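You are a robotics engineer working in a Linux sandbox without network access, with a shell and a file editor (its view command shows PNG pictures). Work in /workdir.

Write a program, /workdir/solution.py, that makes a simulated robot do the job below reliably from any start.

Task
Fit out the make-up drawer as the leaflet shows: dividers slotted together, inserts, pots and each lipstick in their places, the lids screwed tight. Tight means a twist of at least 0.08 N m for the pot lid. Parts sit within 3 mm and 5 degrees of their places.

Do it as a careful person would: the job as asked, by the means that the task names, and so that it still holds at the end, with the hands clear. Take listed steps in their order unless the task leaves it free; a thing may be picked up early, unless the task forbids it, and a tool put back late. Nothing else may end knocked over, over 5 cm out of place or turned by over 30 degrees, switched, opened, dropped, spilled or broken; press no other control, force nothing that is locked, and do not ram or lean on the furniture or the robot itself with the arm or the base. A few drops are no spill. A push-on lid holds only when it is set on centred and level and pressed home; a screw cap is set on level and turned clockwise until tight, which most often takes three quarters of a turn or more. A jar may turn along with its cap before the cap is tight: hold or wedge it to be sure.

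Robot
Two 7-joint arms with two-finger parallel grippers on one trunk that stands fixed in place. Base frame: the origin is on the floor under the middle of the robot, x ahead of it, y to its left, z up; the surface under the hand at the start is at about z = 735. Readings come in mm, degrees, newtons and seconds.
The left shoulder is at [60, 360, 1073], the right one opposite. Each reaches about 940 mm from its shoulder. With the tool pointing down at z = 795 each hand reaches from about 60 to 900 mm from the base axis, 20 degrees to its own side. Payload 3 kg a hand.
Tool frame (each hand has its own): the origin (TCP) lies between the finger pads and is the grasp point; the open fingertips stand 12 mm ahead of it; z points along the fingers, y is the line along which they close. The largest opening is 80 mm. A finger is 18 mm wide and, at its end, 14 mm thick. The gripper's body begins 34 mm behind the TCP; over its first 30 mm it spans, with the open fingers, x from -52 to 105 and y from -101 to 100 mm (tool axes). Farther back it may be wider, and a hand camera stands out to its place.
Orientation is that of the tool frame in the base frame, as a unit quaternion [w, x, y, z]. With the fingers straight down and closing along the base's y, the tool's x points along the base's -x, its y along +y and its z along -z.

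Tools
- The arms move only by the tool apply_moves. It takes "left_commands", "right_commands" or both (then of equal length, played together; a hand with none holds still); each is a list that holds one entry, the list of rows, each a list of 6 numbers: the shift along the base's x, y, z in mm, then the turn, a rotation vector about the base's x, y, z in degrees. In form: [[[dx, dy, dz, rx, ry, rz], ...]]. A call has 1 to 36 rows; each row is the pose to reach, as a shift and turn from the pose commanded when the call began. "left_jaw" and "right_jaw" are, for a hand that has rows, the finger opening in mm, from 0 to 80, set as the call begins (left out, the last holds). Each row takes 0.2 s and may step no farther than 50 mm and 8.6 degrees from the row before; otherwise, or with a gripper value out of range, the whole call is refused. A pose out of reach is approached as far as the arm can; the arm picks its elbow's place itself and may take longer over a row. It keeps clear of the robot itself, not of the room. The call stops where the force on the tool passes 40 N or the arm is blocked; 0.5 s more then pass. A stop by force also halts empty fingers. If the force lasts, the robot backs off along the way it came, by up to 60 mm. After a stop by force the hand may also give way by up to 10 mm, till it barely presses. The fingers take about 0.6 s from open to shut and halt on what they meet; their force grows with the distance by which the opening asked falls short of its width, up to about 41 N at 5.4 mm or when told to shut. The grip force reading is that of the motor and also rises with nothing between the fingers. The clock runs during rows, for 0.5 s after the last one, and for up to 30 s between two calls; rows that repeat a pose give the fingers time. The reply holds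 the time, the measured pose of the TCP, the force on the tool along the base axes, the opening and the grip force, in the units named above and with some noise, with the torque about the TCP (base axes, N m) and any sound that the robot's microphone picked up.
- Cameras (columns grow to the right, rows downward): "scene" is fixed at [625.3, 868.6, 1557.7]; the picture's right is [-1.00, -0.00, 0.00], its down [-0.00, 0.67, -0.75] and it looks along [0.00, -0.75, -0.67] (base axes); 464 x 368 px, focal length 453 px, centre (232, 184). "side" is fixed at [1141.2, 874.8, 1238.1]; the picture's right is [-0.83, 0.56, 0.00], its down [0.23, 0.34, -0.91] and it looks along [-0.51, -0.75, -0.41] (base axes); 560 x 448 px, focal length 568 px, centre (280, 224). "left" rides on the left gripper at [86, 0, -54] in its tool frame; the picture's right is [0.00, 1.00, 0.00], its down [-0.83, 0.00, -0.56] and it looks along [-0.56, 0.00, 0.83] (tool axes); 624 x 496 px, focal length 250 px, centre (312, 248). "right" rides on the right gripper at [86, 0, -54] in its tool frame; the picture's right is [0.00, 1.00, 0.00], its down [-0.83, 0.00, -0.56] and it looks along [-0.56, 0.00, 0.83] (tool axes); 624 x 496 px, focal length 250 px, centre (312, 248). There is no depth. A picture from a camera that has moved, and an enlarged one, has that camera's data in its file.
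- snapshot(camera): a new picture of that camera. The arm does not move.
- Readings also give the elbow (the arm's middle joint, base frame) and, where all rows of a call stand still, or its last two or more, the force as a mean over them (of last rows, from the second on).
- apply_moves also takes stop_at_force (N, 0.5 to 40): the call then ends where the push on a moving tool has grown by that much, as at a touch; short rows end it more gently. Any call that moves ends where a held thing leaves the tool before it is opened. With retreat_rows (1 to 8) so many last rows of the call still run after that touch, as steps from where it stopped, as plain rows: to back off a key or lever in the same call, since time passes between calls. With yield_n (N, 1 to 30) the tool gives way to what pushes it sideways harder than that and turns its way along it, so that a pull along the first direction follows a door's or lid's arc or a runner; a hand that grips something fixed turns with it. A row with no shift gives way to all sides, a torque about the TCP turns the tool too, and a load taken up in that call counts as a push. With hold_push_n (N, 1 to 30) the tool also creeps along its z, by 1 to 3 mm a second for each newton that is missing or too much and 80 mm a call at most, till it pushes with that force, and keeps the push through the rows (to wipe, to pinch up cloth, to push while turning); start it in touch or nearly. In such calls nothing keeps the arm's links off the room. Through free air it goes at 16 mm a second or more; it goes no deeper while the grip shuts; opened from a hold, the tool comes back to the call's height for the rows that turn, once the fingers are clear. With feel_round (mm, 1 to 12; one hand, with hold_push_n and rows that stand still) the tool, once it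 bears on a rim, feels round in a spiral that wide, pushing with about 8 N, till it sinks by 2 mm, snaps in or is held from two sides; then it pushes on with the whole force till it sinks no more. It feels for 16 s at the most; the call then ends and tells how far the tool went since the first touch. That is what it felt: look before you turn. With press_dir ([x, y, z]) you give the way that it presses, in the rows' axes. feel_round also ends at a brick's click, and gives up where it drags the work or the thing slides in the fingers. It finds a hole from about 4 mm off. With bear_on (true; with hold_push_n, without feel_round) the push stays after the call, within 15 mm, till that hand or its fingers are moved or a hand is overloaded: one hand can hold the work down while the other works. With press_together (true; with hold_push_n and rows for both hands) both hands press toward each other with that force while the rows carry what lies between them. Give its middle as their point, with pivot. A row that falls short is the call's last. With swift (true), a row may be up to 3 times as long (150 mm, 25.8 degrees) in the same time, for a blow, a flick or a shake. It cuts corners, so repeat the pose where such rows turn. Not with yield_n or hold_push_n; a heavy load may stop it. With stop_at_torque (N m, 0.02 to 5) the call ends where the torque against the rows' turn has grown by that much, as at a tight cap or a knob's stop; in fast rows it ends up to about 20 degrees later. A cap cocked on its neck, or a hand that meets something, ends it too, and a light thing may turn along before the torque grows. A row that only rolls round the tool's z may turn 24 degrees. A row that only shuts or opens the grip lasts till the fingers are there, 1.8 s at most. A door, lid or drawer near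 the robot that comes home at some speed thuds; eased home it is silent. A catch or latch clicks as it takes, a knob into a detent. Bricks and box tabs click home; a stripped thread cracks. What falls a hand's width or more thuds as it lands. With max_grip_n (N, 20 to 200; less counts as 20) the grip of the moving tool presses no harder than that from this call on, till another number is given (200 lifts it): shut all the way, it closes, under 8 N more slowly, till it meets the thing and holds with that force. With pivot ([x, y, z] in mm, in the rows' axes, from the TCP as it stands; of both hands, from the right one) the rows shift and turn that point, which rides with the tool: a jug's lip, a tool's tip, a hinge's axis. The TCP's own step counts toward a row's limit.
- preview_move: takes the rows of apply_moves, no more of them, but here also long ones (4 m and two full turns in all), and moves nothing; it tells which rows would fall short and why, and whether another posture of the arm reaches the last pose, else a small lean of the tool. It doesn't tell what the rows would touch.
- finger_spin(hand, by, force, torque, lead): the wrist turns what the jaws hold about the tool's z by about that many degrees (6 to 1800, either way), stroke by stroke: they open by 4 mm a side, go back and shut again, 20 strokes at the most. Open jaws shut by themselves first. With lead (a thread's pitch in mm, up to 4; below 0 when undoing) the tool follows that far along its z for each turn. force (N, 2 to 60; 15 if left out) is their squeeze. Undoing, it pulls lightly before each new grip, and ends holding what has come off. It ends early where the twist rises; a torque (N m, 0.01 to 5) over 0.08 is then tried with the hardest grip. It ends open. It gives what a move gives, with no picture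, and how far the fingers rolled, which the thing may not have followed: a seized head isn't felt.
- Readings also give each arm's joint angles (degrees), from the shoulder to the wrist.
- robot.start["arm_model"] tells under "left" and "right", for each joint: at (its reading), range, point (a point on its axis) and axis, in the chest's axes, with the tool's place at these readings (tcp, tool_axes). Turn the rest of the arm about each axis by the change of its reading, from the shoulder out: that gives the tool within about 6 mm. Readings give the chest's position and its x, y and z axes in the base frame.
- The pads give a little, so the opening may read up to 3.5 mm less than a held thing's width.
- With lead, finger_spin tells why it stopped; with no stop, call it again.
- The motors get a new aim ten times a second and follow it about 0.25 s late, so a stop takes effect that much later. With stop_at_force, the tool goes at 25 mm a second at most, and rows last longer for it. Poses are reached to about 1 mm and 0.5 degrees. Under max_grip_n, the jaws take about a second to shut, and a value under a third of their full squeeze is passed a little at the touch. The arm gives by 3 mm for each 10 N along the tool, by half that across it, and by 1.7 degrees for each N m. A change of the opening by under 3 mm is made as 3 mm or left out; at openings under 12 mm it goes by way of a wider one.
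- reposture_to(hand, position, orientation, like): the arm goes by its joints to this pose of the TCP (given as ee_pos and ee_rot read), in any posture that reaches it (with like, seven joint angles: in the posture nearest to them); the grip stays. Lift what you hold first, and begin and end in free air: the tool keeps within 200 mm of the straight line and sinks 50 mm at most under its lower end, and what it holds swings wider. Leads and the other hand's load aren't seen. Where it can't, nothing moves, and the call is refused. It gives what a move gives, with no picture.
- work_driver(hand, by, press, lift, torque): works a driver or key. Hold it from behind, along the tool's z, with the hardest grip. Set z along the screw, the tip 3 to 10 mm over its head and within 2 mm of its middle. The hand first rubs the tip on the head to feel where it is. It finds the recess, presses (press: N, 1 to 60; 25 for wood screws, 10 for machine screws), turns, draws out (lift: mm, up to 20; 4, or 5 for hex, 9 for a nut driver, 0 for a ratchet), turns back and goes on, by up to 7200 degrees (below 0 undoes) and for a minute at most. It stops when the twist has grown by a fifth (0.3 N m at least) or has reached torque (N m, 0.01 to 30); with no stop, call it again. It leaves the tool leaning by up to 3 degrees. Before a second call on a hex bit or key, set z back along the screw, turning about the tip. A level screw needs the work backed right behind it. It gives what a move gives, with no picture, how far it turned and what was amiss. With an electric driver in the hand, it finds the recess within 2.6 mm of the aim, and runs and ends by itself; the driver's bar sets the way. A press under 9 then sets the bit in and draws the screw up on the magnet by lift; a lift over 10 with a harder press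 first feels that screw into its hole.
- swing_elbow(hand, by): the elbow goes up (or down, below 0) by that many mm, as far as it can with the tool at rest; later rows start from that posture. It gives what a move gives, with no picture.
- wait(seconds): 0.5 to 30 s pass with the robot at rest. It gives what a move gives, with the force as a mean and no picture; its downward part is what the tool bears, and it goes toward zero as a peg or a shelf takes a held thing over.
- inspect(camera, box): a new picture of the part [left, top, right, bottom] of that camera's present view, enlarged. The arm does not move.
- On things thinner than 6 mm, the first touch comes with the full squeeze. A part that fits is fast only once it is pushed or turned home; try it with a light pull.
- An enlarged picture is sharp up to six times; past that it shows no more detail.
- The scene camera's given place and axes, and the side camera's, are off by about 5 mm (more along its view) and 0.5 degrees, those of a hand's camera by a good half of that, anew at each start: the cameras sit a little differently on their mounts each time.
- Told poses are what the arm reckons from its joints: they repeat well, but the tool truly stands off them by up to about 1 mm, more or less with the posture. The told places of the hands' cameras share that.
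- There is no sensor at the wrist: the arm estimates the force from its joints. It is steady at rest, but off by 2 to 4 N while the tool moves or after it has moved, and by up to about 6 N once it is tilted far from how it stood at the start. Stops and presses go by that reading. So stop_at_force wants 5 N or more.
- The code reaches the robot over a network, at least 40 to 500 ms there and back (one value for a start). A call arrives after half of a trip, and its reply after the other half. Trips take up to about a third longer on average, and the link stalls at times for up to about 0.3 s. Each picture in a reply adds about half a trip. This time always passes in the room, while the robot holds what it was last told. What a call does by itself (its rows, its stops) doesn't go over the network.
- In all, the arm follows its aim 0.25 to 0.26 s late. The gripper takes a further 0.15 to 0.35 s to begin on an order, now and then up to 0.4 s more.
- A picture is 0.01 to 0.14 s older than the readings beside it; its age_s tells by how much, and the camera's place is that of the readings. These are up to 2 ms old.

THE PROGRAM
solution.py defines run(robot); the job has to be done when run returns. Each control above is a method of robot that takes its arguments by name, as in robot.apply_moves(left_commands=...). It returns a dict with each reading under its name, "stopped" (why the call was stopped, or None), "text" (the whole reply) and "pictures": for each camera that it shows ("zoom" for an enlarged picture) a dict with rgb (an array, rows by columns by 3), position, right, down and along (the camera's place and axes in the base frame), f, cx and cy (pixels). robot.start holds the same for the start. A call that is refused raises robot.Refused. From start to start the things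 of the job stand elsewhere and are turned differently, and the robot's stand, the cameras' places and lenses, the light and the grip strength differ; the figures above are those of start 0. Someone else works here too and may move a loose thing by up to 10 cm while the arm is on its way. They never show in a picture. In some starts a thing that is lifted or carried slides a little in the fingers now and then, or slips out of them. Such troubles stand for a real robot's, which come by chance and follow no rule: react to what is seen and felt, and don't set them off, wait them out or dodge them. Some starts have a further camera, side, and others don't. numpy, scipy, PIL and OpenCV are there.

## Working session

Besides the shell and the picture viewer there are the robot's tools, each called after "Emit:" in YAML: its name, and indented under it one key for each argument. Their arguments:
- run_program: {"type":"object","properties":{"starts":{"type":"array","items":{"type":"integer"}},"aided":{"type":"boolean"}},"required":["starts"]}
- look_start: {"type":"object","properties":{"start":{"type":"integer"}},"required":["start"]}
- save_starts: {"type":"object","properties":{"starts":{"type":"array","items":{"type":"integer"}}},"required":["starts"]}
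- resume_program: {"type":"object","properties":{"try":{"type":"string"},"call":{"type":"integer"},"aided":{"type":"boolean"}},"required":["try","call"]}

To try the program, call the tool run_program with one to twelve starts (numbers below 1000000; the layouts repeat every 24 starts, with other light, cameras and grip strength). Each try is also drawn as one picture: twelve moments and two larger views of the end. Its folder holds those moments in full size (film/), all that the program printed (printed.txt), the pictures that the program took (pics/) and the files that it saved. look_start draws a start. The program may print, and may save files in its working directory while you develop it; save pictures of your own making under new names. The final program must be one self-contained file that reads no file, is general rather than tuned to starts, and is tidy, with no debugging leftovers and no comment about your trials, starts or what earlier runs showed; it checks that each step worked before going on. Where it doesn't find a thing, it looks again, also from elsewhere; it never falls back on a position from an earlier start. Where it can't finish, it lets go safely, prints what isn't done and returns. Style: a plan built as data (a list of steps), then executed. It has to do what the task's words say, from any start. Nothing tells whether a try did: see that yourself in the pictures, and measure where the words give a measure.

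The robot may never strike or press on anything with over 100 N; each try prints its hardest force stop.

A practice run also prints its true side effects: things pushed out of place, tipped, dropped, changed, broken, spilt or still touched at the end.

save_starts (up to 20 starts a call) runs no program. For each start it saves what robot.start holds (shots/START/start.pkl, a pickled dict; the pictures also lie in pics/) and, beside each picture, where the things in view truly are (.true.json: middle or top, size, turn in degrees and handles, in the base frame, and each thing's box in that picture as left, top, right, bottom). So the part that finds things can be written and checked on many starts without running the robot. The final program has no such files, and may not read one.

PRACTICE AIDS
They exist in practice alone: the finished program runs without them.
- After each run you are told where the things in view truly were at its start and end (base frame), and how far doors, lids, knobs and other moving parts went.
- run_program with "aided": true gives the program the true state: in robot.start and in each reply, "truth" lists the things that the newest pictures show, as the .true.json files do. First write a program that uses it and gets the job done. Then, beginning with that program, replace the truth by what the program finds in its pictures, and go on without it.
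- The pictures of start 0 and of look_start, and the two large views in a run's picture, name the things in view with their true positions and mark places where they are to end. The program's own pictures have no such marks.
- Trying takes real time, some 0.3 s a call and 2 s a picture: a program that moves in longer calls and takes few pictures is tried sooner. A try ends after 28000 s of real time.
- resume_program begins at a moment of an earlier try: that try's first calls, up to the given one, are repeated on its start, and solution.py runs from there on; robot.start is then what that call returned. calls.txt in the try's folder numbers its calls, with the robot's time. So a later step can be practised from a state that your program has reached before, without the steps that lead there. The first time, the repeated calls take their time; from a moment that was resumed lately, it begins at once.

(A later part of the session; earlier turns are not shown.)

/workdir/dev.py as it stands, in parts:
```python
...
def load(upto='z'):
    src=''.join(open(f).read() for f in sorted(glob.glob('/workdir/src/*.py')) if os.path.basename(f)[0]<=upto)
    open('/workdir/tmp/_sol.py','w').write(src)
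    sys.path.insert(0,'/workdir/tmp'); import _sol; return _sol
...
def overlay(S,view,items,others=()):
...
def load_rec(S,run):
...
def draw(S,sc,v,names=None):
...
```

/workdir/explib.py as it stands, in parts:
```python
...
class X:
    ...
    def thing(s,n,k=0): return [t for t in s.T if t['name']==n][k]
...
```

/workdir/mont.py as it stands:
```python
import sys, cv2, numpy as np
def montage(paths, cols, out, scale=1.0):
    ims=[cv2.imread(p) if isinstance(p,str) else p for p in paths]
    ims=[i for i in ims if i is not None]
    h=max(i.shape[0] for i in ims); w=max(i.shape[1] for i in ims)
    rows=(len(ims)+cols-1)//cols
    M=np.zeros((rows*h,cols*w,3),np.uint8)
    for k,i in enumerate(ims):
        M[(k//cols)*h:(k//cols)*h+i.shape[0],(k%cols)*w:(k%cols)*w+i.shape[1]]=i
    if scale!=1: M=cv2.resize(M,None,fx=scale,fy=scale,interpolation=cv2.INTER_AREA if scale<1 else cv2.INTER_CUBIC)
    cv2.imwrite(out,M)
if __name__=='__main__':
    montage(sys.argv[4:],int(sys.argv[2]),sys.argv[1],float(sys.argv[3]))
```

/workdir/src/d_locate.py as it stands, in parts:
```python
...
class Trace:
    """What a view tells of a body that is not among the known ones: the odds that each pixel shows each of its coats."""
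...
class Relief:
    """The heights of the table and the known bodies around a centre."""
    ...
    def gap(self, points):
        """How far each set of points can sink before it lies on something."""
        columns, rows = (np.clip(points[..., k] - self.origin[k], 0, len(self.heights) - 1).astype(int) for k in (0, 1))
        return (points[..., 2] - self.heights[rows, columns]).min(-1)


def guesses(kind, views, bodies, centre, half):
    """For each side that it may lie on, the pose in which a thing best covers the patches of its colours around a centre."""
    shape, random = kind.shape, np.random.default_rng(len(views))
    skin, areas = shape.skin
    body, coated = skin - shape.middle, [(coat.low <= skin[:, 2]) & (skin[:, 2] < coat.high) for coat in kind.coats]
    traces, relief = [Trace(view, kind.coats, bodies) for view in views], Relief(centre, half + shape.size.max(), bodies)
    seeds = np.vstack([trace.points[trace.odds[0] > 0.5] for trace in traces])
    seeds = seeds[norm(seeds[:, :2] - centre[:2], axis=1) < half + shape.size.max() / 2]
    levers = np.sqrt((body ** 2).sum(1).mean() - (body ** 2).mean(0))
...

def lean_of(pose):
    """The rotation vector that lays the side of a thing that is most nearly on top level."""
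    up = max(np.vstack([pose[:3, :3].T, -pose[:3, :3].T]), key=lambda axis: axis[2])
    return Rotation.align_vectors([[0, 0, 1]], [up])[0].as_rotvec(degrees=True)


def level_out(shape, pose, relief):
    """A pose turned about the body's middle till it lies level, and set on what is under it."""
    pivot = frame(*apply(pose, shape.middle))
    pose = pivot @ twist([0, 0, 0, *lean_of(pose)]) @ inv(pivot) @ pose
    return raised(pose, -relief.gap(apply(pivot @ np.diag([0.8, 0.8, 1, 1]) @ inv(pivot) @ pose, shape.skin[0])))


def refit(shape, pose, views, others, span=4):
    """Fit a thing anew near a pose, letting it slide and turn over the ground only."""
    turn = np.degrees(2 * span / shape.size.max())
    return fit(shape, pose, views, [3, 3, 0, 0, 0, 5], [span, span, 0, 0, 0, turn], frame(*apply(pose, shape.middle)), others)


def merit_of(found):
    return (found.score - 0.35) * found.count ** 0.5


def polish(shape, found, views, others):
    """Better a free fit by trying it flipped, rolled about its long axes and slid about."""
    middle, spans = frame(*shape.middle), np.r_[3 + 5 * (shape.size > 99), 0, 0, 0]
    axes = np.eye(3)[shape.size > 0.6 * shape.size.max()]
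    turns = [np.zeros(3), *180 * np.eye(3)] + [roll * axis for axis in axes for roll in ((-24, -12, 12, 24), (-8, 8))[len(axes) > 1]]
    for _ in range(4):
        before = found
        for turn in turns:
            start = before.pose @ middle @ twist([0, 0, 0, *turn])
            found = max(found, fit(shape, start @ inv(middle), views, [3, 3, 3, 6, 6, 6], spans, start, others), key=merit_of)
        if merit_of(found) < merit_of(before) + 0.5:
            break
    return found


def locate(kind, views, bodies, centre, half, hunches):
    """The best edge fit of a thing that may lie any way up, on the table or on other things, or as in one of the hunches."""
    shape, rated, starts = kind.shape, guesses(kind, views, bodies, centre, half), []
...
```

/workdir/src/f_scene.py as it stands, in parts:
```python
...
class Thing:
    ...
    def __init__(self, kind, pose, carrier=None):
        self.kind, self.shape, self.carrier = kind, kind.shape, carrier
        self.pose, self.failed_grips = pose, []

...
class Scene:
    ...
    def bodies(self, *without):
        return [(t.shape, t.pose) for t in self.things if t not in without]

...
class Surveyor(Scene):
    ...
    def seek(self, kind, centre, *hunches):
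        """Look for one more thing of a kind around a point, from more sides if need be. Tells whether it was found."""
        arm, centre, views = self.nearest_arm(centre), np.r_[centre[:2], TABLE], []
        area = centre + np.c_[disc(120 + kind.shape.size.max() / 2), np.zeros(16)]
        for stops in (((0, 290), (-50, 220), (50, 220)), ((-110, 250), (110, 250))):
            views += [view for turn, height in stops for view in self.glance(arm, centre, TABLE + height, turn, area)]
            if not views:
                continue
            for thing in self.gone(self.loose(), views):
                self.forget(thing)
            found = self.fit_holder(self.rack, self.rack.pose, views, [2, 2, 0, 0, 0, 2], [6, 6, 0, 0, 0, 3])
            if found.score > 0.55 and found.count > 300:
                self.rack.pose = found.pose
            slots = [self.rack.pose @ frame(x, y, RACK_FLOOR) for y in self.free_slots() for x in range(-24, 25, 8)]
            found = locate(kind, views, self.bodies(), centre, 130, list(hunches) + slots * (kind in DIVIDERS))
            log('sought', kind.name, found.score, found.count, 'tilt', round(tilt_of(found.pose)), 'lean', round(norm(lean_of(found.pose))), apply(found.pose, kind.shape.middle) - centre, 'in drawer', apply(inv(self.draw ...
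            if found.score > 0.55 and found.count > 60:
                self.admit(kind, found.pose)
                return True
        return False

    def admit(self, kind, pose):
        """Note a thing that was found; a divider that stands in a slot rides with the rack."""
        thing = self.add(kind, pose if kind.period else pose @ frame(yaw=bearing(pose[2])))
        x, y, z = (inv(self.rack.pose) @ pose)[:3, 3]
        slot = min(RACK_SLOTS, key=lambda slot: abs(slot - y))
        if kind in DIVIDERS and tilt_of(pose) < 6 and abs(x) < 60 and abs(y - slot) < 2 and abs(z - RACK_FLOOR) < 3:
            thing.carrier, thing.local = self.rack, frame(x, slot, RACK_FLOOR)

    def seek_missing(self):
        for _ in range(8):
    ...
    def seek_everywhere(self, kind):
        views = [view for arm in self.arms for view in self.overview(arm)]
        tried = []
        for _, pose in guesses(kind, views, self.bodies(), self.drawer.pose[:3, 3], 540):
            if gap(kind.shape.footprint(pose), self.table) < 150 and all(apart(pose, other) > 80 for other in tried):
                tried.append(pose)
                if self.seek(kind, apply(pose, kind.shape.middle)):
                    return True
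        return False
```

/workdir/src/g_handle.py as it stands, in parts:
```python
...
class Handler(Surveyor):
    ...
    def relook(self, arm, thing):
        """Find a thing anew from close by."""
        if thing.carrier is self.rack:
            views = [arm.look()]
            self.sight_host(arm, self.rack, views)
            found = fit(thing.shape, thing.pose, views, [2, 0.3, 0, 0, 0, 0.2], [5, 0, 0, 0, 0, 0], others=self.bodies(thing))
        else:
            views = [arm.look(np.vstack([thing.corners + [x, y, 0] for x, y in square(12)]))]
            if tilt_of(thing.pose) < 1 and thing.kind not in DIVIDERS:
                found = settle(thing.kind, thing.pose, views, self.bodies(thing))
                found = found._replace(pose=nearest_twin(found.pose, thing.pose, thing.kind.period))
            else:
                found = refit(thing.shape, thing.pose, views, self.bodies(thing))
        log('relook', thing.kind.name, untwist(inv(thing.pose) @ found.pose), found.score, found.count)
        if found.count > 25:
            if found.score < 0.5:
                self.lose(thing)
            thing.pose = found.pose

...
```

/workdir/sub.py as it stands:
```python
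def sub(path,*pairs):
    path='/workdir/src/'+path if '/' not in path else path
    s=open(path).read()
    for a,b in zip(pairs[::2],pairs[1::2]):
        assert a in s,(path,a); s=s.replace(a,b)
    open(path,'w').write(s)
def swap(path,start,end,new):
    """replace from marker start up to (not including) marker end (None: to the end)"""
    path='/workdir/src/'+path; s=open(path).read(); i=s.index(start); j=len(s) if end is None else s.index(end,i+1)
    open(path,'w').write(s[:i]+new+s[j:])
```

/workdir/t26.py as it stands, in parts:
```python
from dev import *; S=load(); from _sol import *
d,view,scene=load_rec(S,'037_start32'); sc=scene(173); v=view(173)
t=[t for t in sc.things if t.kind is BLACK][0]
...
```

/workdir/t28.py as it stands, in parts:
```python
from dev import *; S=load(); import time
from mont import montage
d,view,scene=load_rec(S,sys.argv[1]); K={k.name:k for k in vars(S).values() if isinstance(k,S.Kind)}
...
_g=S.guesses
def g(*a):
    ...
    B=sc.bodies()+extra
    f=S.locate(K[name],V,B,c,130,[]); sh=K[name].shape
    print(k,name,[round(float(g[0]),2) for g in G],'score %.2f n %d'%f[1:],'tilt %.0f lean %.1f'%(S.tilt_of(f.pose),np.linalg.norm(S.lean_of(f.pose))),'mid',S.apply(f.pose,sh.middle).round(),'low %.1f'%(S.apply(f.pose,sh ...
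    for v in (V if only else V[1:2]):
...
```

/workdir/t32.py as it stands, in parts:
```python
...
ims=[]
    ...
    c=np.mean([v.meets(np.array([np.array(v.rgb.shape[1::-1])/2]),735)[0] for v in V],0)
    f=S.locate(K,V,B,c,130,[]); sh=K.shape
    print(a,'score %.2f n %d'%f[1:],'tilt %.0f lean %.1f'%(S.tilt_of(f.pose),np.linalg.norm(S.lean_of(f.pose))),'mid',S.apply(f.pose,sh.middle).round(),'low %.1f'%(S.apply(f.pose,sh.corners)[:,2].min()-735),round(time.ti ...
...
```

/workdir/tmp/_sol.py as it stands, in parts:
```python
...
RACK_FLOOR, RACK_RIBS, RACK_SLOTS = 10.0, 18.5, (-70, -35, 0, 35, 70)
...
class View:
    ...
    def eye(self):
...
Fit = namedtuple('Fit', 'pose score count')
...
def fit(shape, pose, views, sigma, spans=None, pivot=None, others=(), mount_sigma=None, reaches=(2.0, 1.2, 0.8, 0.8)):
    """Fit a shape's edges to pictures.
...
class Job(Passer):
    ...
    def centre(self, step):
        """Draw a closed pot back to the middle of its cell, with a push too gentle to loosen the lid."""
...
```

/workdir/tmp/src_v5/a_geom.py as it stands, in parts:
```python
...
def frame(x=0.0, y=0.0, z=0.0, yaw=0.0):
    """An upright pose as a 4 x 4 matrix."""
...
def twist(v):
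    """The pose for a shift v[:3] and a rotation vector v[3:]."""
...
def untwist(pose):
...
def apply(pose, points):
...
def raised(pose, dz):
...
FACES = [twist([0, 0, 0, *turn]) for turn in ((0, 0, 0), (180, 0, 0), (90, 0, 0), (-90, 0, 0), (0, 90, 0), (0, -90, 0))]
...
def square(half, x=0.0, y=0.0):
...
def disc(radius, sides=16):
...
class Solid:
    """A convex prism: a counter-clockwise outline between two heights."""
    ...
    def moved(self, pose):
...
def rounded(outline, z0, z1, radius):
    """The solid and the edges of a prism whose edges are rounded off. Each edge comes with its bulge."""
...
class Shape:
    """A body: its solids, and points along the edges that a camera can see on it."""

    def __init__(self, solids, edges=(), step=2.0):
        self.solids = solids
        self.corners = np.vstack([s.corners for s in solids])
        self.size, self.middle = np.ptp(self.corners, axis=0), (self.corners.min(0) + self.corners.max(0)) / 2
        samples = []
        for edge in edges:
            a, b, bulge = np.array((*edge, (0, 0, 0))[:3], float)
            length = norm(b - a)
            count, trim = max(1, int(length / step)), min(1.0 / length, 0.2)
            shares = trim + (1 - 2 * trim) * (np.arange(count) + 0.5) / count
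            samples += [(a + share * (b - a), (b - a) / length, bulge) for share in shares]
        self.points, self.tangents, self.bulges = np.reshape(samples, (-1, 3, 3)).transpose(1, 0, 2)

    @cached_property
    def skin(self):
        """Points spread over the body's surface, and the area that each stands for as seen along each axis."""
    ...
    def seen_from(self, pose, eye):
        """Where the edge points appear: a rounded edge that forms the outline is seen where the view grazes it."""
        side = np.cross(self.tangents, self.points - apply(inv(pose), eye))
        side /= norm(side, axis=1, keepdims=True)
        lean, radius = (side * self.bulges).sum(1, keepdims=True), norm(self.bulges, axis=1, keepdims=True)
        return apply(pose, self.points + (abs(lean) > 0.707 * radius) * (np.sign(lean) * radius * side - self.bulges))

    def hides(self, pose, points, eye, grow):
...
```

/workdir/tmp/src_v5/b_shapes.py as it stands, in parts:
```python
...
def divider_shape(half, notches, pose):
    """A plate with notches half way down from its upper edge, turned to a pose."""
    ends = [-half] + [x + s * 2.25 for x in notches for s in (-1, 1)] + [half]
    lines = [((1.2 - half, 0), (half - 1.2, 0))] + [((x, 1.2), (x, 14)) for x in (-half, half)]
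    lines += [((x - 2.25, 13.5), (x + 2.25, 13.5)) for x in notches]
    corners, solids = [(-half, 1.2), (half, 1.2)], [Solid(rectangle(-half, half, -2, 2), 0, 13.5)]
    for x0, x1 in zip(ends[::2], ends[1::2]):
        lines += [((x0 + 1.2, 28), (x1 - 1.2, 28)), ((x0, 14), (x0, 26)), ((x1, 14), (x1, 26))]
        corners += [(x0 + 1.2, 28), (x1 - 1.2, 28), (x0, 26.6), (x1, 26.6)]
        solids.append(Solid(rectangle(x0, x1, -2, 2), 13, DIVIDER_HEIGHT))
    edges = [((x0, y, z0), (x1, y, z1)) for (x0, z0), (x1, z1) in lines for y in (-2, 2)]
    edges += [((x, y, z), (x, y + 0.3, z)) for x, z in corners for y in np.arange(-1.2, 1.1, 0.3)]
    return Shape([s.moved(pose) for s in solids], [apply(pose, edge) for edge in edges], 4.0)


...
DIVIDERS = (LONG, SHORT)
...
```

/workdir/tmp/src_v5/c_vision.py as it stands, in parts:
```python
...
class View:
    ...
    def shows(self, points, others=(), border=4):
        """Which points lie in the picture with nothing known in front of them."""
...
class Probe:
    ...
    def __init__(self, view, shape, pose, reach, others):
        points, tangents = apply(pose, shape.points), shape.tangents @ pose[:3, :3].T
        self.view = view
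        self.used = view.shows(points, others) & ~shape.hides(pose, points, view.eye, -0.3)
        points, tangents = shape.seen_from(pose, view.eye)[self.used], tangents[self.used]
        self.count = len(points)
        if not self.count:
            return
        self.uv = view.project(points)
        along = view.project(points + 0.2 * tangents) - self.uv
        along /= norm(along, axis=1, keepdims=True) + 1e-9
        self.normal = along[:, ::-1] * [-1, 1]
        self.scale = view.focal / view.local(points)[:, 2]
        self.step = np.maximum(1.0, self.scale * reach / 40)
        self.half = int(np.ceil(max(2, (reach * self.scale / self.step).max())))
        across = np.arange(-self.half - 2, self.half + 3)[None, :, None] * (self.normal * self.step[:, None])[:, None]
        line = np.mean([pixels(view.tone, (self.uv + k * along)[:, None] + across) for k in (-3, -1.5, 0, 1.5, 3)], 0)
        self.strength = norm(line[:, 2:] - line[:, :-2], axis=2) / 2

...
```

```bash
cd /workdir && python3 - <<'EOF'
from sub import *
swap('d_locate.py','def guesses(',None,'''def lean_of(pose):
    """The rotation vector that lays the side of a thing that is most nearly on top level."""
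    up = max(np.vstack([pose[:3, :3].T, -pose[:3, :3].T]), key=lambda axis: axis[2])
    return Rotation.align_vectors([[0, 0, 1]], [up])[0].as_rotvec(degrees=True)


def merit_of(found):
    return (found.score - 0.35) * found.count ** 0.5


def refit(shape, pose, views, others, span=4):
    """Fit a thing anew near a pose, letting it slide and turn over the ground only."""
    turn = np.degrees(2 * span / shape.size.max())
    return fit(shape.plain, pose, views, [3, 3, 0, 0, 0, 5], [span, span, 0, 0, 0, turn], frame(*apply(pose, shape.middle)), others)


def polish(kind, pose, views, others):
    """Fit a thing freely near a pose, trying it rolled a little, and a divider also with its notches on the other edge."""
    shape, middle = kind.shape.plain, frame(*kind.shape.middle)
    if kind in DIVIDERS:
        spans, turns = [8, 3, 3, 0, 0, 0], [(roll, 0, 0) for roll in (0, 180, -24, -12, 12, 24)]
    else:
        spans, turns = [3, 3, 3, 0, 0, 0], [(0, 0, 0), *10 * np.eye(3), *-10 * np.eye(3)]
    best = Fit(pose, 0, 0)
    for _ in range(4):
        starts = [best.pose @ middle @ twist([0, 0, 0, *turn]) for turn in turns]
        found = max((fit(shape, start @ inv(middle), views, [3, 3, 3, 6, 6, 6], spans, start, others) for start in starts), key=merit_of)
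        if best.count and merit_of(found) < merit_of(best) + 0.3:
            break
        best = found
    return best


class Hunt:
    """The search around a centre for a thing that may lie any way up, on the table or on other things."""

    def __init__(self, kind, views, bodies, centre, half):
        self.kind, self.shape, self.views, self.bodies = kind, kind.shape, views, bodies
        skin, self.areas = kind.shape.skin
        self.skin, self.coated = skin - kind.shape.middle, [(coat.low <= skin[:, 2]) & (skin[:, 2] < coat.high) for coat in kind.coats]
        self.traces = [Trace(view, kind.coats, bodies) for view in views]
        self.relief = Relief(centre, half + kind.shape.size.max(), bodies)
        seeds = np.vstack([trace.points[trace.odds[0] > 0.5] for trace in self.traces])
        self.seeds = seeds[norm(seeds[:, :2] - centre[:2], axis=1) < half + kind.shape.size.max() / 2]

    def spread(self, turns, middles):
        return (self.skin @ turns.transpose(0, 2, 1) + middles[:, None]).astype(np.float32)

    def rate(self, turns, middles):
        """How well the thing covers patches of its colours, and rests on something, in each of many poses."""
        points, total = self.spread(turns, middles), 0
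        for trace in self.traces:
            sight = np.einsum('nij,ni->nj', turns, middles - trace.view.eye)
            total += trace.rate(points, abs(sight) @ self.areas.T, self.coated) / norm(sight, axis=1)
        return total / self.areas.sum(0).max() / len(self.traces) - 0.01 * np.minimum(abs(self.relief.gap(points)), 10)

    def rating(self, pose):
        return self.rate(pose[None, :3, :3], apply(pose, [self.shape.middle]))[0]

    def guesses(self, count=3000):
        """For each side that the thing may lie on, the pose that rates best, the best of them first."""
        random, found = np.random.default_rng(len(self.seeds)), []
        levers = np.sqrt((self.skin ** 2).sum(1).mean() - (self.skin ** 2).mean(0))
        for face in FACES if len(self.seeds) else []:
            lean = Rotation.from_rotvec(random.normal(0, 0.35, (count, 3)) * [1, 1, 0] * (random.random((count, 1)) < 0.5))
            turns = (lean * Rotation.from_rotvec(random.random((count, 1)) * [0, 0, 2 * np.pi])).as_matrix() @ face[:3, :3]
            middles = random.choice(self.seeds, count) - np.einsum('nij,nj->ni', turns, random.choice(self.skin, count))
            middles[:, 2] -= self.relief.gap(self.spread(turns, middles))
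            for step in np.geomspace(5, 0.5, 18):
                best = np.argsort(-self.rate(turns, middles))[:40].repeat(12)
                moves = random.normal(0, step, (len(best), 6)) * (random.random((len(best), 6)) < 0.6)
                moves[::12] = 0
                middles = middles[best] + np.einsum('nij,nj->ni', turns[best], moves[:, :3])
                turns = turns[best] @ Rotation.from_rotvec(0.7 * moves[:, 3:] / levers).as_matrix()
            found.append(np.eye(4))
            found[-1][:3, :3], found[-1][:3, 3] = turns[0], middles[0] - turns[0] @ self.shape.middle
        return sorted(found, key=self.rating, reverse=True)

    def level_out(self, pose):
        """A pose turned about the body's middle till it lies level, and set on what is under it."""
        pivot = frame(*apply(pose, self.shape.middle))
        turned = twist([0, 0, 0, *lean_of(pose)]) @ inv(pivot) @ pose
        core = apply(pivot @ np.diag([0.8, 0.8, 1, 1]) @ turned, self.shape.skin[0])
        return raised(pivot @ turned, -self.relief.gap(core))

    def locate(self, hunches):
        """The best edge fit near the guesses or as in one of the hunches."""
        shape, middle, guesses = self.shape, frame(*self.shape.middle), self.guesses()
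        least = max([0.05] + [0.6 * self.rating(pose) for pose in guesses])
        yaws = range(0, self.kind.period or 1, 90 if np.ptp(shape.size[:2]) < 3 else 180)
        starts = [pose @ middle @ flip @ frame(yaw=yaw) @ inv(middle) for pose in guesses for flip in FACES[:2] for yaw in yaws]
        starts = [pose for pose in starts if self.rating(pose) > least]
        free = [fit(shape.plain, start, self.views, [3, 3, 3, 6, 6, 6], None, start @ middle, self.bodies, reaches=(4, 3, 2, 1.2, 0.8))
                for start in starts]
        free += [polish(self.kind, found.pose, self.views, self.bodies) for found in sorted(free, key=merit_of)[-3:]]
        level = [self.level_out(pose) for pose in starts + [f.pose for f in free] if norm(lean_of(pose)) < 20]
        fits = [(0.04, refit(shape, pose, self.views, self.bodies)) for pose in level + hunches]
        fits += [(-0.1 * (norm(lean_of(f.pose)) < 6), f) for f in free] + [(0, Fit(np.eye(4), 0, 0))]
        return max(fits, key=lambda pair: merit_of(pair[1]) + pair[0] * pair[1].count ** 0.5)[1]
''')
sub('a_geom.py','''        self.points, self.tangents, self.bulges = np.reshape(samples, (-1, 3, 3)).transpose(1, 0, 2)
''','''        self.points, self.tangents, self.bulges = np.reshape(samples, (-1, 3, 3)).transpose(1, 0, 2)
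        self.plain = self
''')
sub('b_shapes.py','''    edges += [((x, y, z), (x, y + 0.3, z)) for x, z in corners for y in np.arange(-1.2, 1.1, 0.3)]
    return Shape([s.moved(pose) for s in solids], [apply(pose, edge) for edge in edges], 4.0)
''','''    tips = [((x, y, z), (x, y + 0.3, z)) for x, z in corners for y in np.arange(-1.2, 1.1, 0.3)]
    shape, plain = (Shape([s.moved(pose) for s in solids], apply(pose, lines), 4.0) for lines in (edges + tips, edges))
    shape.plain = plain
    return shape
''')
sub('a_geom.py','"""A body: its solids, and points along the edges that a camera can see on it."""','"""A body: its solids, and points along the edges that a camera can see on it. plain leaves out the finest edges."""')
sub('f_scene.py','''            found = locate(kind, views, self.bodies(), centre, 130, list(hunches) + slots * (kind in DIVIDERS))
''','''            found = Hunt(kind, views, self.bodies(), centre, 130).locate(list(hunches) + slots * (kind in DIVIDERS))
''','''                self.admit(kind, found.pose)
''','''                self.admit(kind, found.pose).views = views
''','''            thing.carrier, thing.local = self.rack, frame(x, slot, RACK_FLOOR)
''','''            thing.carrier, thing.local = self.rack, frame(x, slot, RACK_FLOOR)
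        return thing
''','for _, pose in guesses(kind, views, self.bodies(), self.drawer.pose[:3, 3], 540):','for pose in Hunt(kind, views, self.bodies(), self.drawer.pose[:3, 3], 540).guesses():',
'self.pose, self.failed_grips = pose, []','self.pose, self.failed_grips, self.views = pose, [], []')
sub('g_handle.py','''            else:
                found = refit(thing.shape, thing.pose, views, self.bodies(thing))
''','''            else:
                thing.views = thing.views + views
                pose = polish(thing.kind, thing.pose, thing.views, self.bodies(thing)).pose
                found = refit(thing.shape, pose, views, self.bodies(thing))
''')
EOF
sed -i 's/S.locate(K,V,B,c,130,\[\])/S.Hunt(K,V,B,c,130).locate([])/' t32.py
sed -i 's/S.locate(K\[name\],V,B,c,130,\[\])/S.Hunt(K[name],V,B,c,130).locate([])/; /^_g=/,/^S.guesses/d; s/\[round(float(g\[0\]),2) for g in G\],//' t28.py
python3 t32.py 044_start32:90:short 044_start32:112:short 044_start32:131:short 044_start32:38:long 044_start32:46:long; python3 t28.py 039_start32;  python3 t28.py 039_start32 2 12 >/dev/null
```

```text
044_start32:90:short score 0.87 n 354 tilt 90 lean 0.0 mid [835. 169. 756.] low 18.9 5.2
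044_start32:112:short score 0.72 n 328 tilt 115 lean 25.6 mid [820. 128. 751.] low -0.1 4.8
044_start32:131:short score 0.81 n 465 tilt 122 lean 31.5 mid [837. 167. 754.] low 9.3 5.5
044_start32:38:long score 0.75 n 563 tilt 90 lean 0.0 mid [914. 295. 737.] low 0.0 5.2
044_start32:46:long score 0.82 n 647 tilt 90 lean 0.0 mid [756. 127. 789.] low 52.2 6.4
0 short divider score 0.93 n 214 tilt 40 lean 40.4 mid [844. 233. 758.] low 10.4 5.4
1 short divider score 0.00 n 0 tilt 0 lean 0.0 mid [ 0. -0. 14.] low -735.0 2.8
2 short divider score 0.59 n 527 tilt 69 lean 20.7 mid [858. 209. 776.] low 33.6 4.9
3 red lipstick score 0.82 n 450 tilt 90 lean 0.0 mid [341.  -3. 743.] low 0.0 3.7
4 black lipstick score 0.76 n 468 tilt 90 lean 0.0 mid [479. -93. 743.] low -0.0 3.8
5 blue lipstick score 0.81 n 401 tilt 0 lean 0.0 mid [608.  34. 766.] low 6.0 4.3
6 pot score 0.80 n 534 tilt 90 lean 0.3 mid [361. -24. 763.] low 0.6 4.4
7 pot score 0.91 n 588 tilt 141 lean 39.2 mid [664.  17. 764.] low 5.2 4.8
8 lid score 0.83 n 341 tilt 180 lean 0.0 mid [535. 164. 742.] low 0.0 4.9
9 lid score 0.89 n 288 tilt 180 lean 0.0 mid [675.  74. 748.] low 6.0 4.9
10 pin caddy score 0.80 n 937 tilt 1 lean 1.3 mid [ 563. -141.  755.] low 0.8 5.5
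11 lipstick stand score 0.82 n 1181 tilt 0 lean 0.0 mid [ 663. -212.  755.] low 0.0 10.8
12 ring pad score 0.70 n 576 tilt 159 lean 20.6 mid [684. -34. 768.] low 5.4 8.0
13 lid score 0.80 n 336 tilt 180 lean 0.0 mid [459. 126. 742.] low 0.0 4.0
14 pot score 0.93 n 367 tilt 179 lean 0.9 mid [ 533. -100.  753.] low -0.3 5.9
15 orange lipstick score 0.84 n 450 tilt 90 lean 0.0 mid [395.  16. 743.] low 0.0 4.9
```

View /workdir/tmp/a.png

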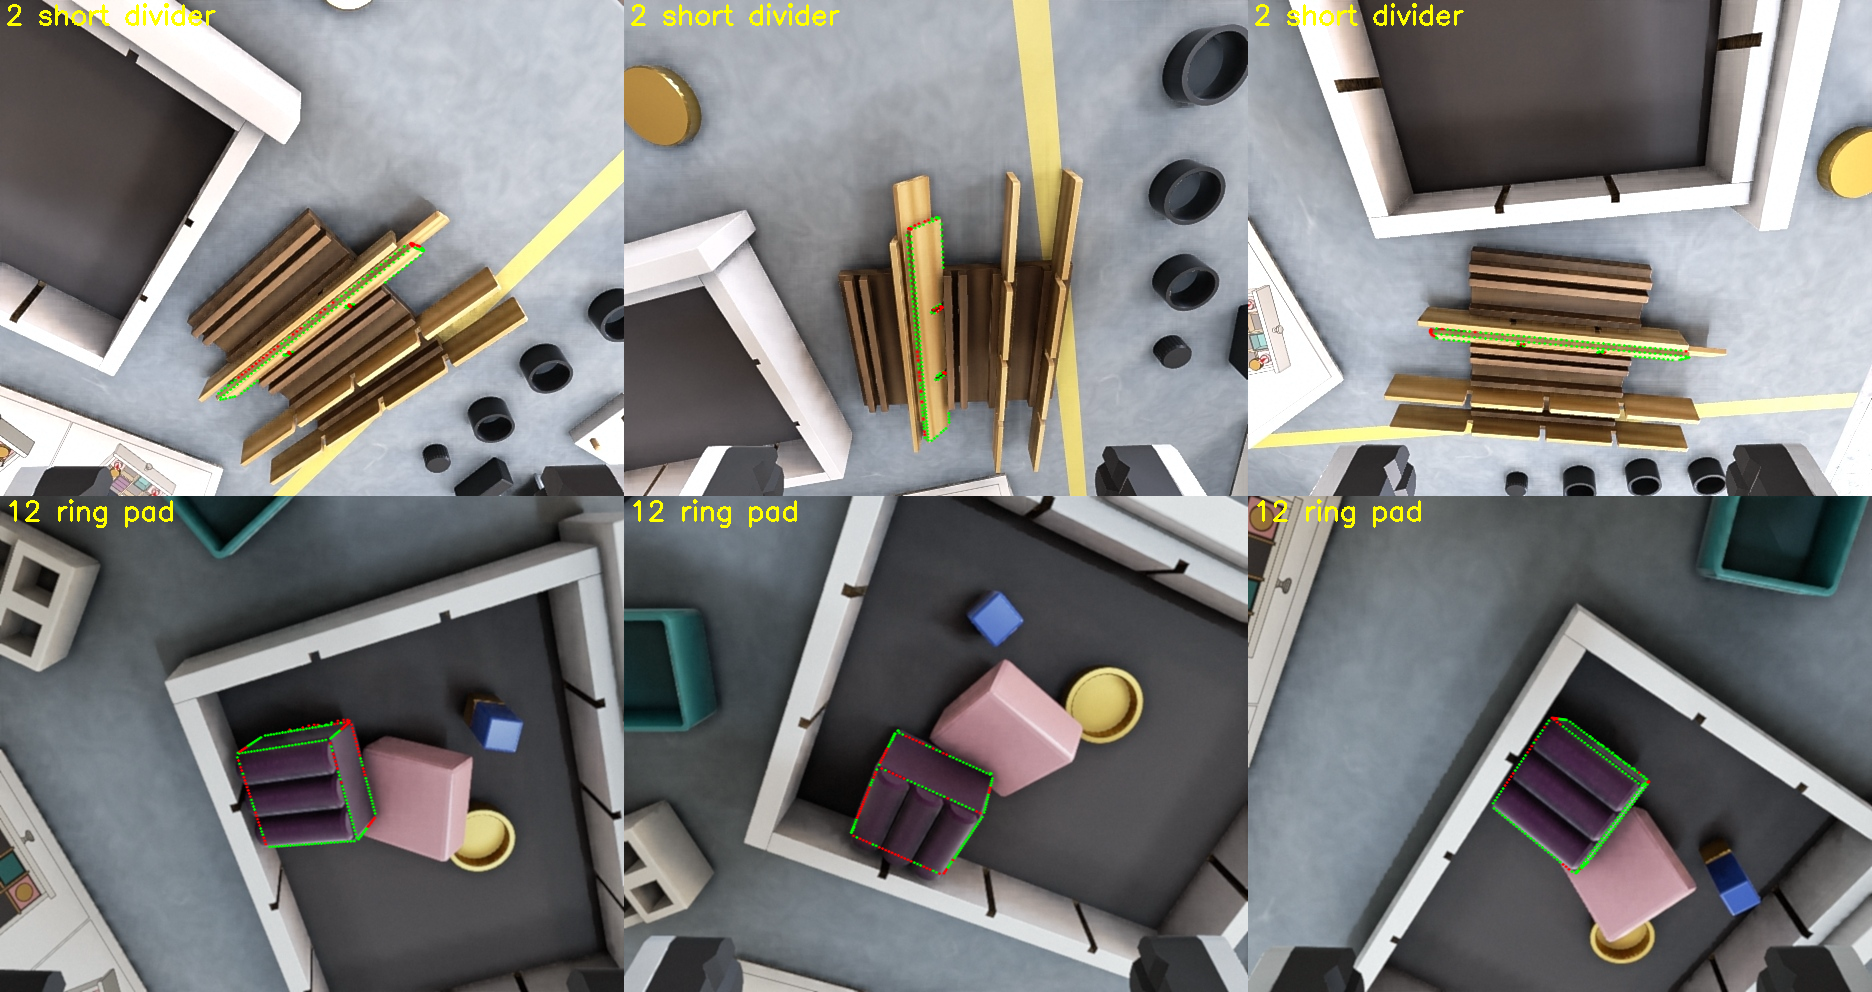

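```bash
cd /workdir && grep -n -E "STEP 7|STEP 8|pad" runs/041_start26/log.txt | cut -c1-150 | head; python3 - <<'EOF'
from dev import *; S=load()
from mont import montage
d,view,scene=load_rec(S,'041_start26')
c7=d['marks']['s7'][0]; c8=d['marks']['s8'][0]
idx=[i for i,r in enumerate(d['rec']) if c7<=r['call']<=c8]; print(idx)
ims=[np.ascontiguousarray(view(i).rgb[...,::-1]) for i in (idx[0],idx[2],idx[-1])]
ims=[np.clip(im.astype(float)**0.6*255**0.4*1.1,0,255).astype(np.uint8) for im in ims]
ims+= [draw(S,scene(i+1),view(i),['pad']) for i in (idx[0],idx[2],idx[-1])]
montage(ims,3,'tmp/a.png',1)
EOF
```

```text
194:[332/132]   watch [('pot', 0.79, 212), ('pot', 0.95, 249), ('pot', 0.62, 167), ('ring pad', 0.77, 230), ('red lipstick', 0.77, 44)]
209:[354/141] #### STEP 7 ring pad fit_in 287
210:[355/141] way ring pad right cost 5.81 at [-0.   -0.82 30.71] pitch -21 stretch [302, 448] 71 65 14.
211:[357/142] relook ring pad [ 0.05 -2.31  0.    0.   -0.    3.97] 0.8 174
213:[360/144] relook ring pad [-0.04  0.75  0.    0.   -0.    0.4 ] 0.74 138
214:[361/144] grip ring pad [-0.13  0.19 -0.04 -0.01  0.03 -0.33]
228:[382/154] check ring pad [-0.87 -2.96 -0.78 -0.02 -0.04 -0.16] 0.81 272
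230:[382/154] #### STEP 8 lipstick stand fit_in 307
[140, 141, 142, 143, 144, 145, 146, 147, 148, 149, 150, 151, 152, 153]
```

View /workdir/tmp/a.png

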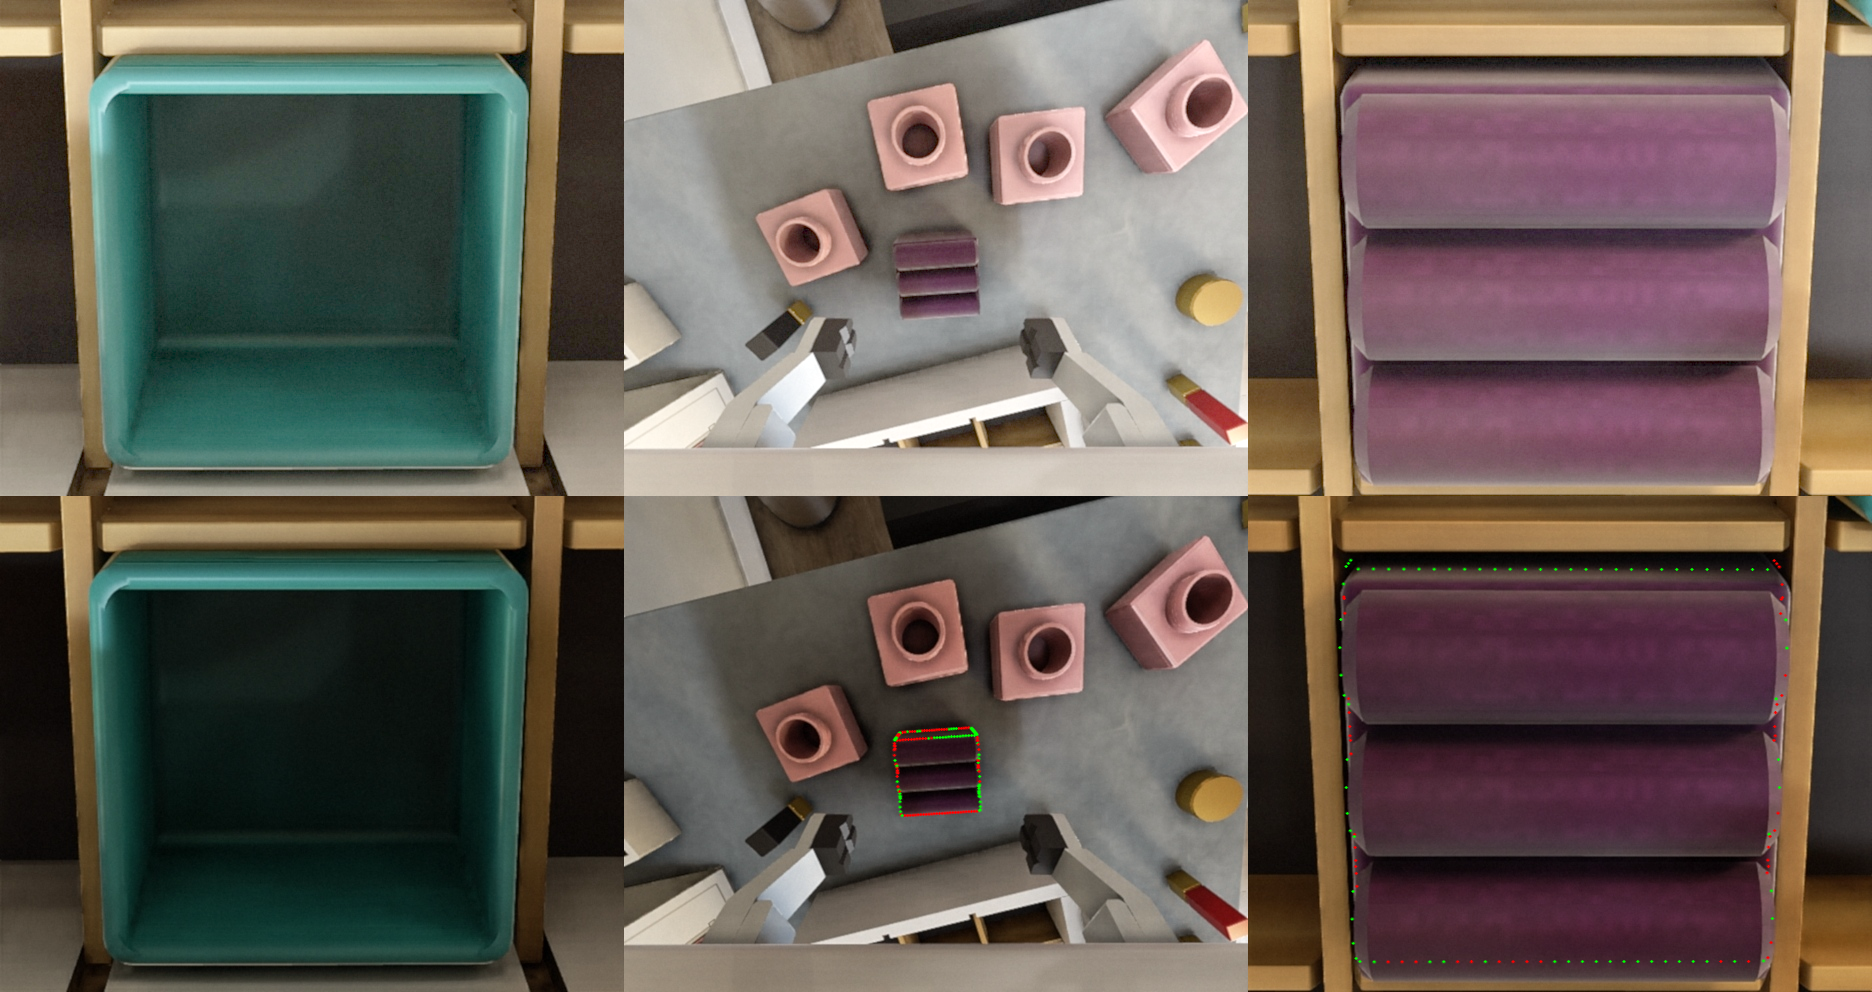

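```bash
cd /workdir && python3 - <<'EOF'
from sub import *
sub('a_geom.py','''        return apply(pose, self.points + (abs(lean) > 0.707 * radius) * (np.sign(lean) * radius * side - self.bulges))
''','''        grazed = (abs(lean) > 0.707 * radius) | (radius > 3)
        return apply(pose, self.points + grazed * (np.sign(lean) * radius * side - self.bulges))
''')
sub('c_vision.py','''        points, tangents = apply(pose, shape.points), shape.tangents @ pose[:3, :3].T
''','''        points, tangents = shape.seen_from(pose, view.eye), shape.tangents @ pose[:3, :3].T
''','points, tangents = shape.seen_from(pose, view.eye)[self.used], tangents[self.used]','points, tangents = points[self.used], tangents[self.used]')
EOF
cat > t34.py <<'EOF'
from dev import *; S=load(); from _sol import *
def pad(r=8.5,z0=31,pitch=18.5,L=27.5,top=30,half=28.2,rb=1.5,ra=8):
    body,edges=rounded(square(half),0,top,rb)
    solids=[body]
    for y in (-pitch,0,pitch):
        arc=[(y+ra*np.cos(a),z0+ra*np.sin(a)) for a in np.linspace(0.2,np.pi-0.2,7)]
        edges+=[((x,*a),(x,*b)) for x in (-L,L) for a,b in zip(arc,arc[1:])]
        edges+=[((2-L,y+s*r,z0),(L-2,y+s*r,z0),(0,s*r,0)) for s in (-1,1)]
        solids.append(Solid(disc(r-0.3,12),-L,L).moved(twist([0,y,z0,0,90,0])))
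    return Shape(solids,edges)
sets=[]
for run in ('041_start26','037_start32'):
    d,view,scene=load_rec(S,run); c7=d['marks']['s7'][0]; c8=d['marks']['s8'][0]
    idx=[i for i,r in enumerate(d['rec']) if c7<r['call']<=c8]
    sc=scene(idx[2]); t=[t for t in sc.things if t.kind is S.PAD][0]
    V=[view(i) for i in list(range(d['rec'].index(next(r for r in d['rec'] if r['call']>d['marks']['s1'][0]))))]
    V=[]
    for i in range(22,idx[3]):
        v=view(i); s2=scene(i); t2=[t for t in s2.things if t.kind is S.PAD]
        if t2 and t2[0].carrier is None and v.shows(t.corners,s2.bodies(t2[0])).all() and norm(v.eye-t.pose[:3,3])<260 and not any(isinstance(x.carrier,Arm) for x in s2.things): V.append((i,v))
    print(run,[i for i,v in V]); sets.append(([v for i,v in V],t.pose,sc.bodies(t),[1,1,0,0,0,2]))
    sc=scene(idx[-1]); t=[t for t in sc.things if t.kind is S.PAD][0]; sets.append(([view(i) for i in idx[-2:]],t.pose,sc.bodies(t),[1,1,0,0,0,2]))
    sc=scene(idx[5]); t=[t for t in sc.things if t.kind is S.PAD][0]; sets.append(([view(i) for i in idx[4:5]],t.pose,sc.bodies(t),[1,1,.3,0,0,2]))
def ev(p,show=False):
    sh=pad(**p); F=[fit(sh,P,V,sg,[3,3,0,0,0,3],others=B) for V,P,B,sg in sets]
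    if show:
        from mont import montage
        for f,s in zip(F,sets): print(untwist(inv(s[1])@f.pose),f[1:])
        montage([overlay(S,s[0][-1],[(sh,f.pose)],s[2]) for f,s in zip(F,sets)],3,'tmp/a.png',1)
    return np.mean([f.score for f in F])
p=dict(r=8.5,z0=31,pitch=18.5,L=27.5,top=30,half=28.4,rb=1.5,ra=8); best=ev(p); print(best)
for step in (1,.5,.25):
  for it in range(2):
    for k in p:
        for s in (-step,step):
            q=dict(p); q[k]+=s
            if q['rb']>2.9 or q['rb']<.3: continue
            e=ev(q)
            if e>best: best,p=e,q
  print(p,best)
ev(p,True)
EOF
python3 t34.py
```

```text
Traceback (most recent call last):
  File "/workdir/t34.py", line 16, in <module>
    V=[view(i) for i in list(range(d['rec'].index(next(r for r in d['rec'] if r['call']>d['marks']['s1'][0]))))]
                                   ~~~~~~~~~~~~~~^^^^^^^^^^^^^^^^^^^^^^^^^^^^^^^^^^^^^^^^^^^^^^^^^^^^^^^^^^^^
ValueError: operands could not be broadcast together with shapes (129576,) (105198,) 
```

View /workdir/tmp/a.png

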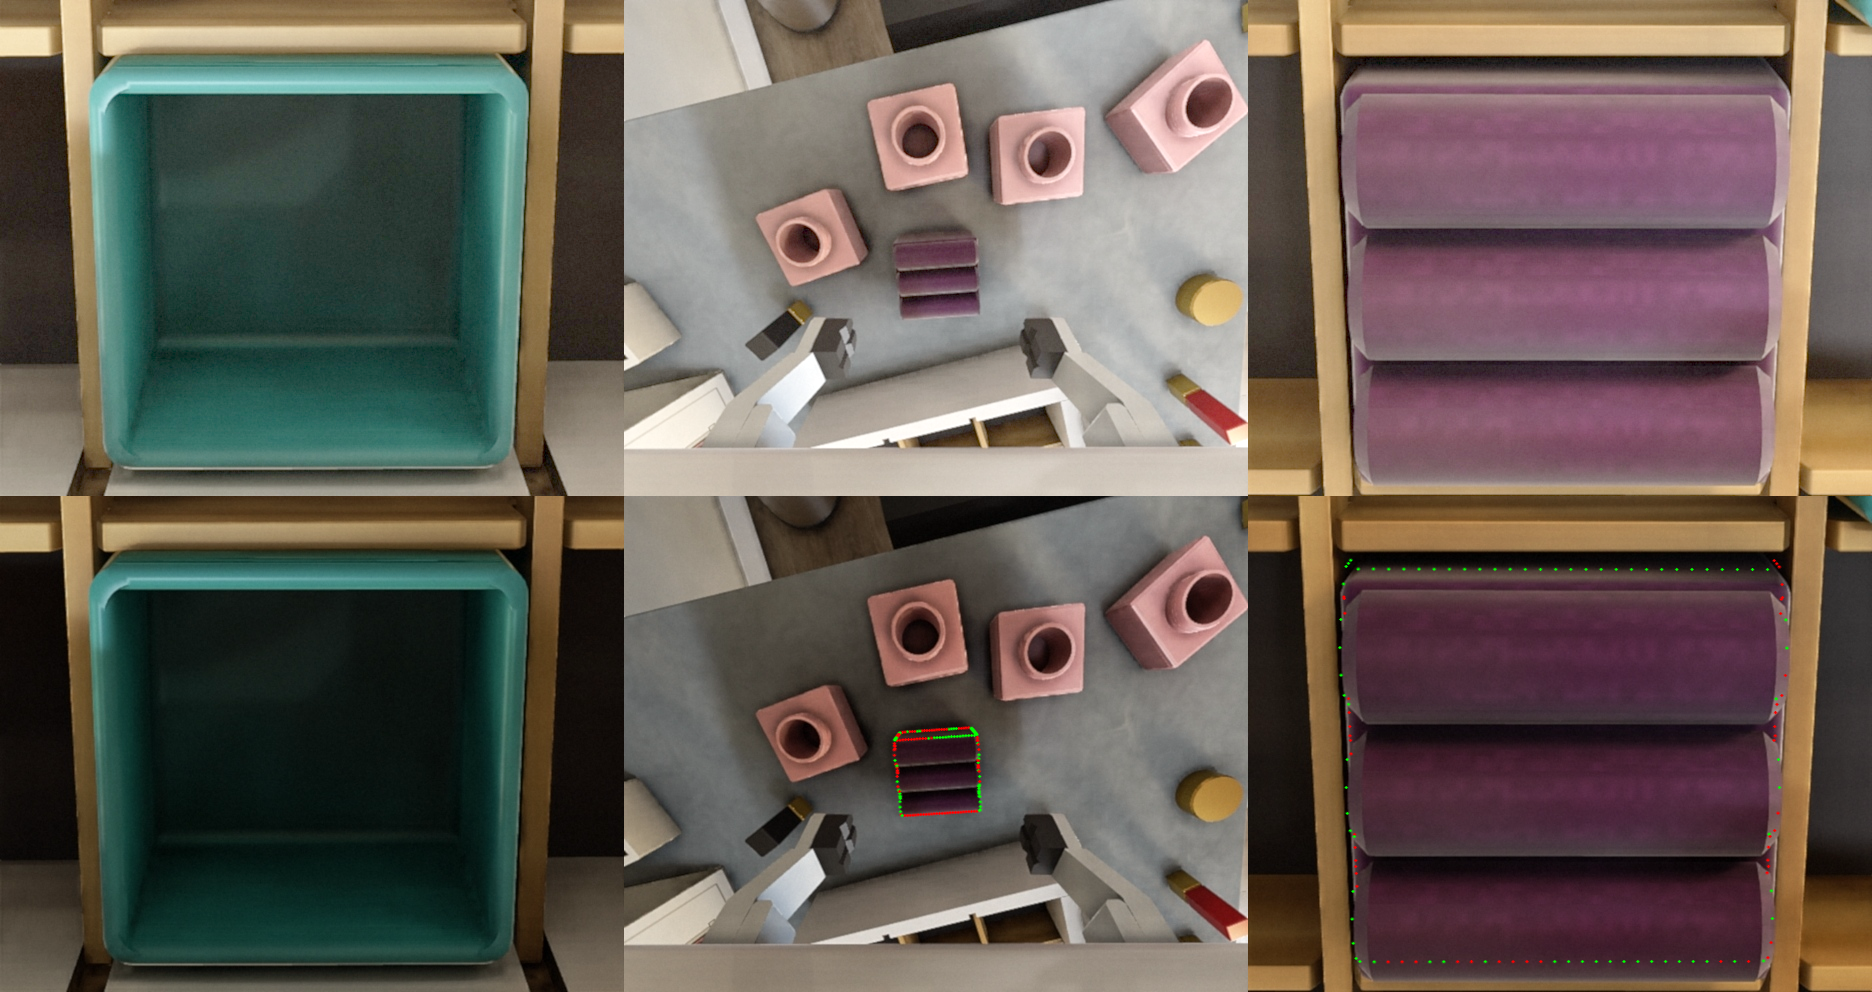

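```bash
cd /workdir && sed -i "/d\['rec'\].index/d" t34.py && python3 t34.py
```

```text
041_start26 [131, 141, 142, 143]
037_start32 [95, 109, 110, 111]
0.5312534635526069
{'r': 10.5, 'z0': 30, 'pitch': 17.5, 'L': 27.5, 'top': 31, 'half': 27.4, 'rb': 1.5, 'ra': 7} 0.6695628893146415
{'r': 10.5, 'z0': 30, 'pitch': 17.5, 'L': 27.0, 'top': 31, 'half': 27.4, 'rb': 1.5, 'ra': 6.0} 0.6793534290701181
{'r': 10.5, 'z0': 30, 'pitch': 17.5, 'L': 27.25, 'top': 31, 'half': 27.4, 'rb': 1.25, 'ra': 5.75} 0.7021390200402414
[ 0.85  1.3   0.    0.   -0.    0.35] (np.float64(0.6959847036328872), 523)
[-2.41 -2.9   0.   -0.   -0.   -0.12] (np.float64(0.8712871287128713), 101)
[-0.84 -0.74  0.24 -0.    0.    0.56] (np.float64(0.7126436781609196), 87)
[ 0.78  0.02  0.    0.   -0.   -0.03] (np.float64(0.797945205479452), 584)
[ 3.95  0.82 -0.   -0.   -0.    0.41] (np.float64(0.7287234042553191), 188)
[-0.97  3.29  0.01 -0.    0.    0.8 ] (np.float64(0.40625), 96)
```

```bash
cd /workdir && python3 - <<'EOF'
from dev import *; S=load()
from mont import montage
ims=[]
for run,idx in (('037_start32',(109,111,113)),('041_start26',(143,145,151))):
    d,view,scene=load_rec(S,run)
    for i in idx:
        im=np.ascontiguousarray(view(i).rgb[...,::-1]); ims.append(np.clip(im.astype(float)**0.6*255**0.4*1.1,0,255).astype(np.uint8))
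montage(ims,3,'tmp/a.png',1)
EOF
```

```text
(no output)
```

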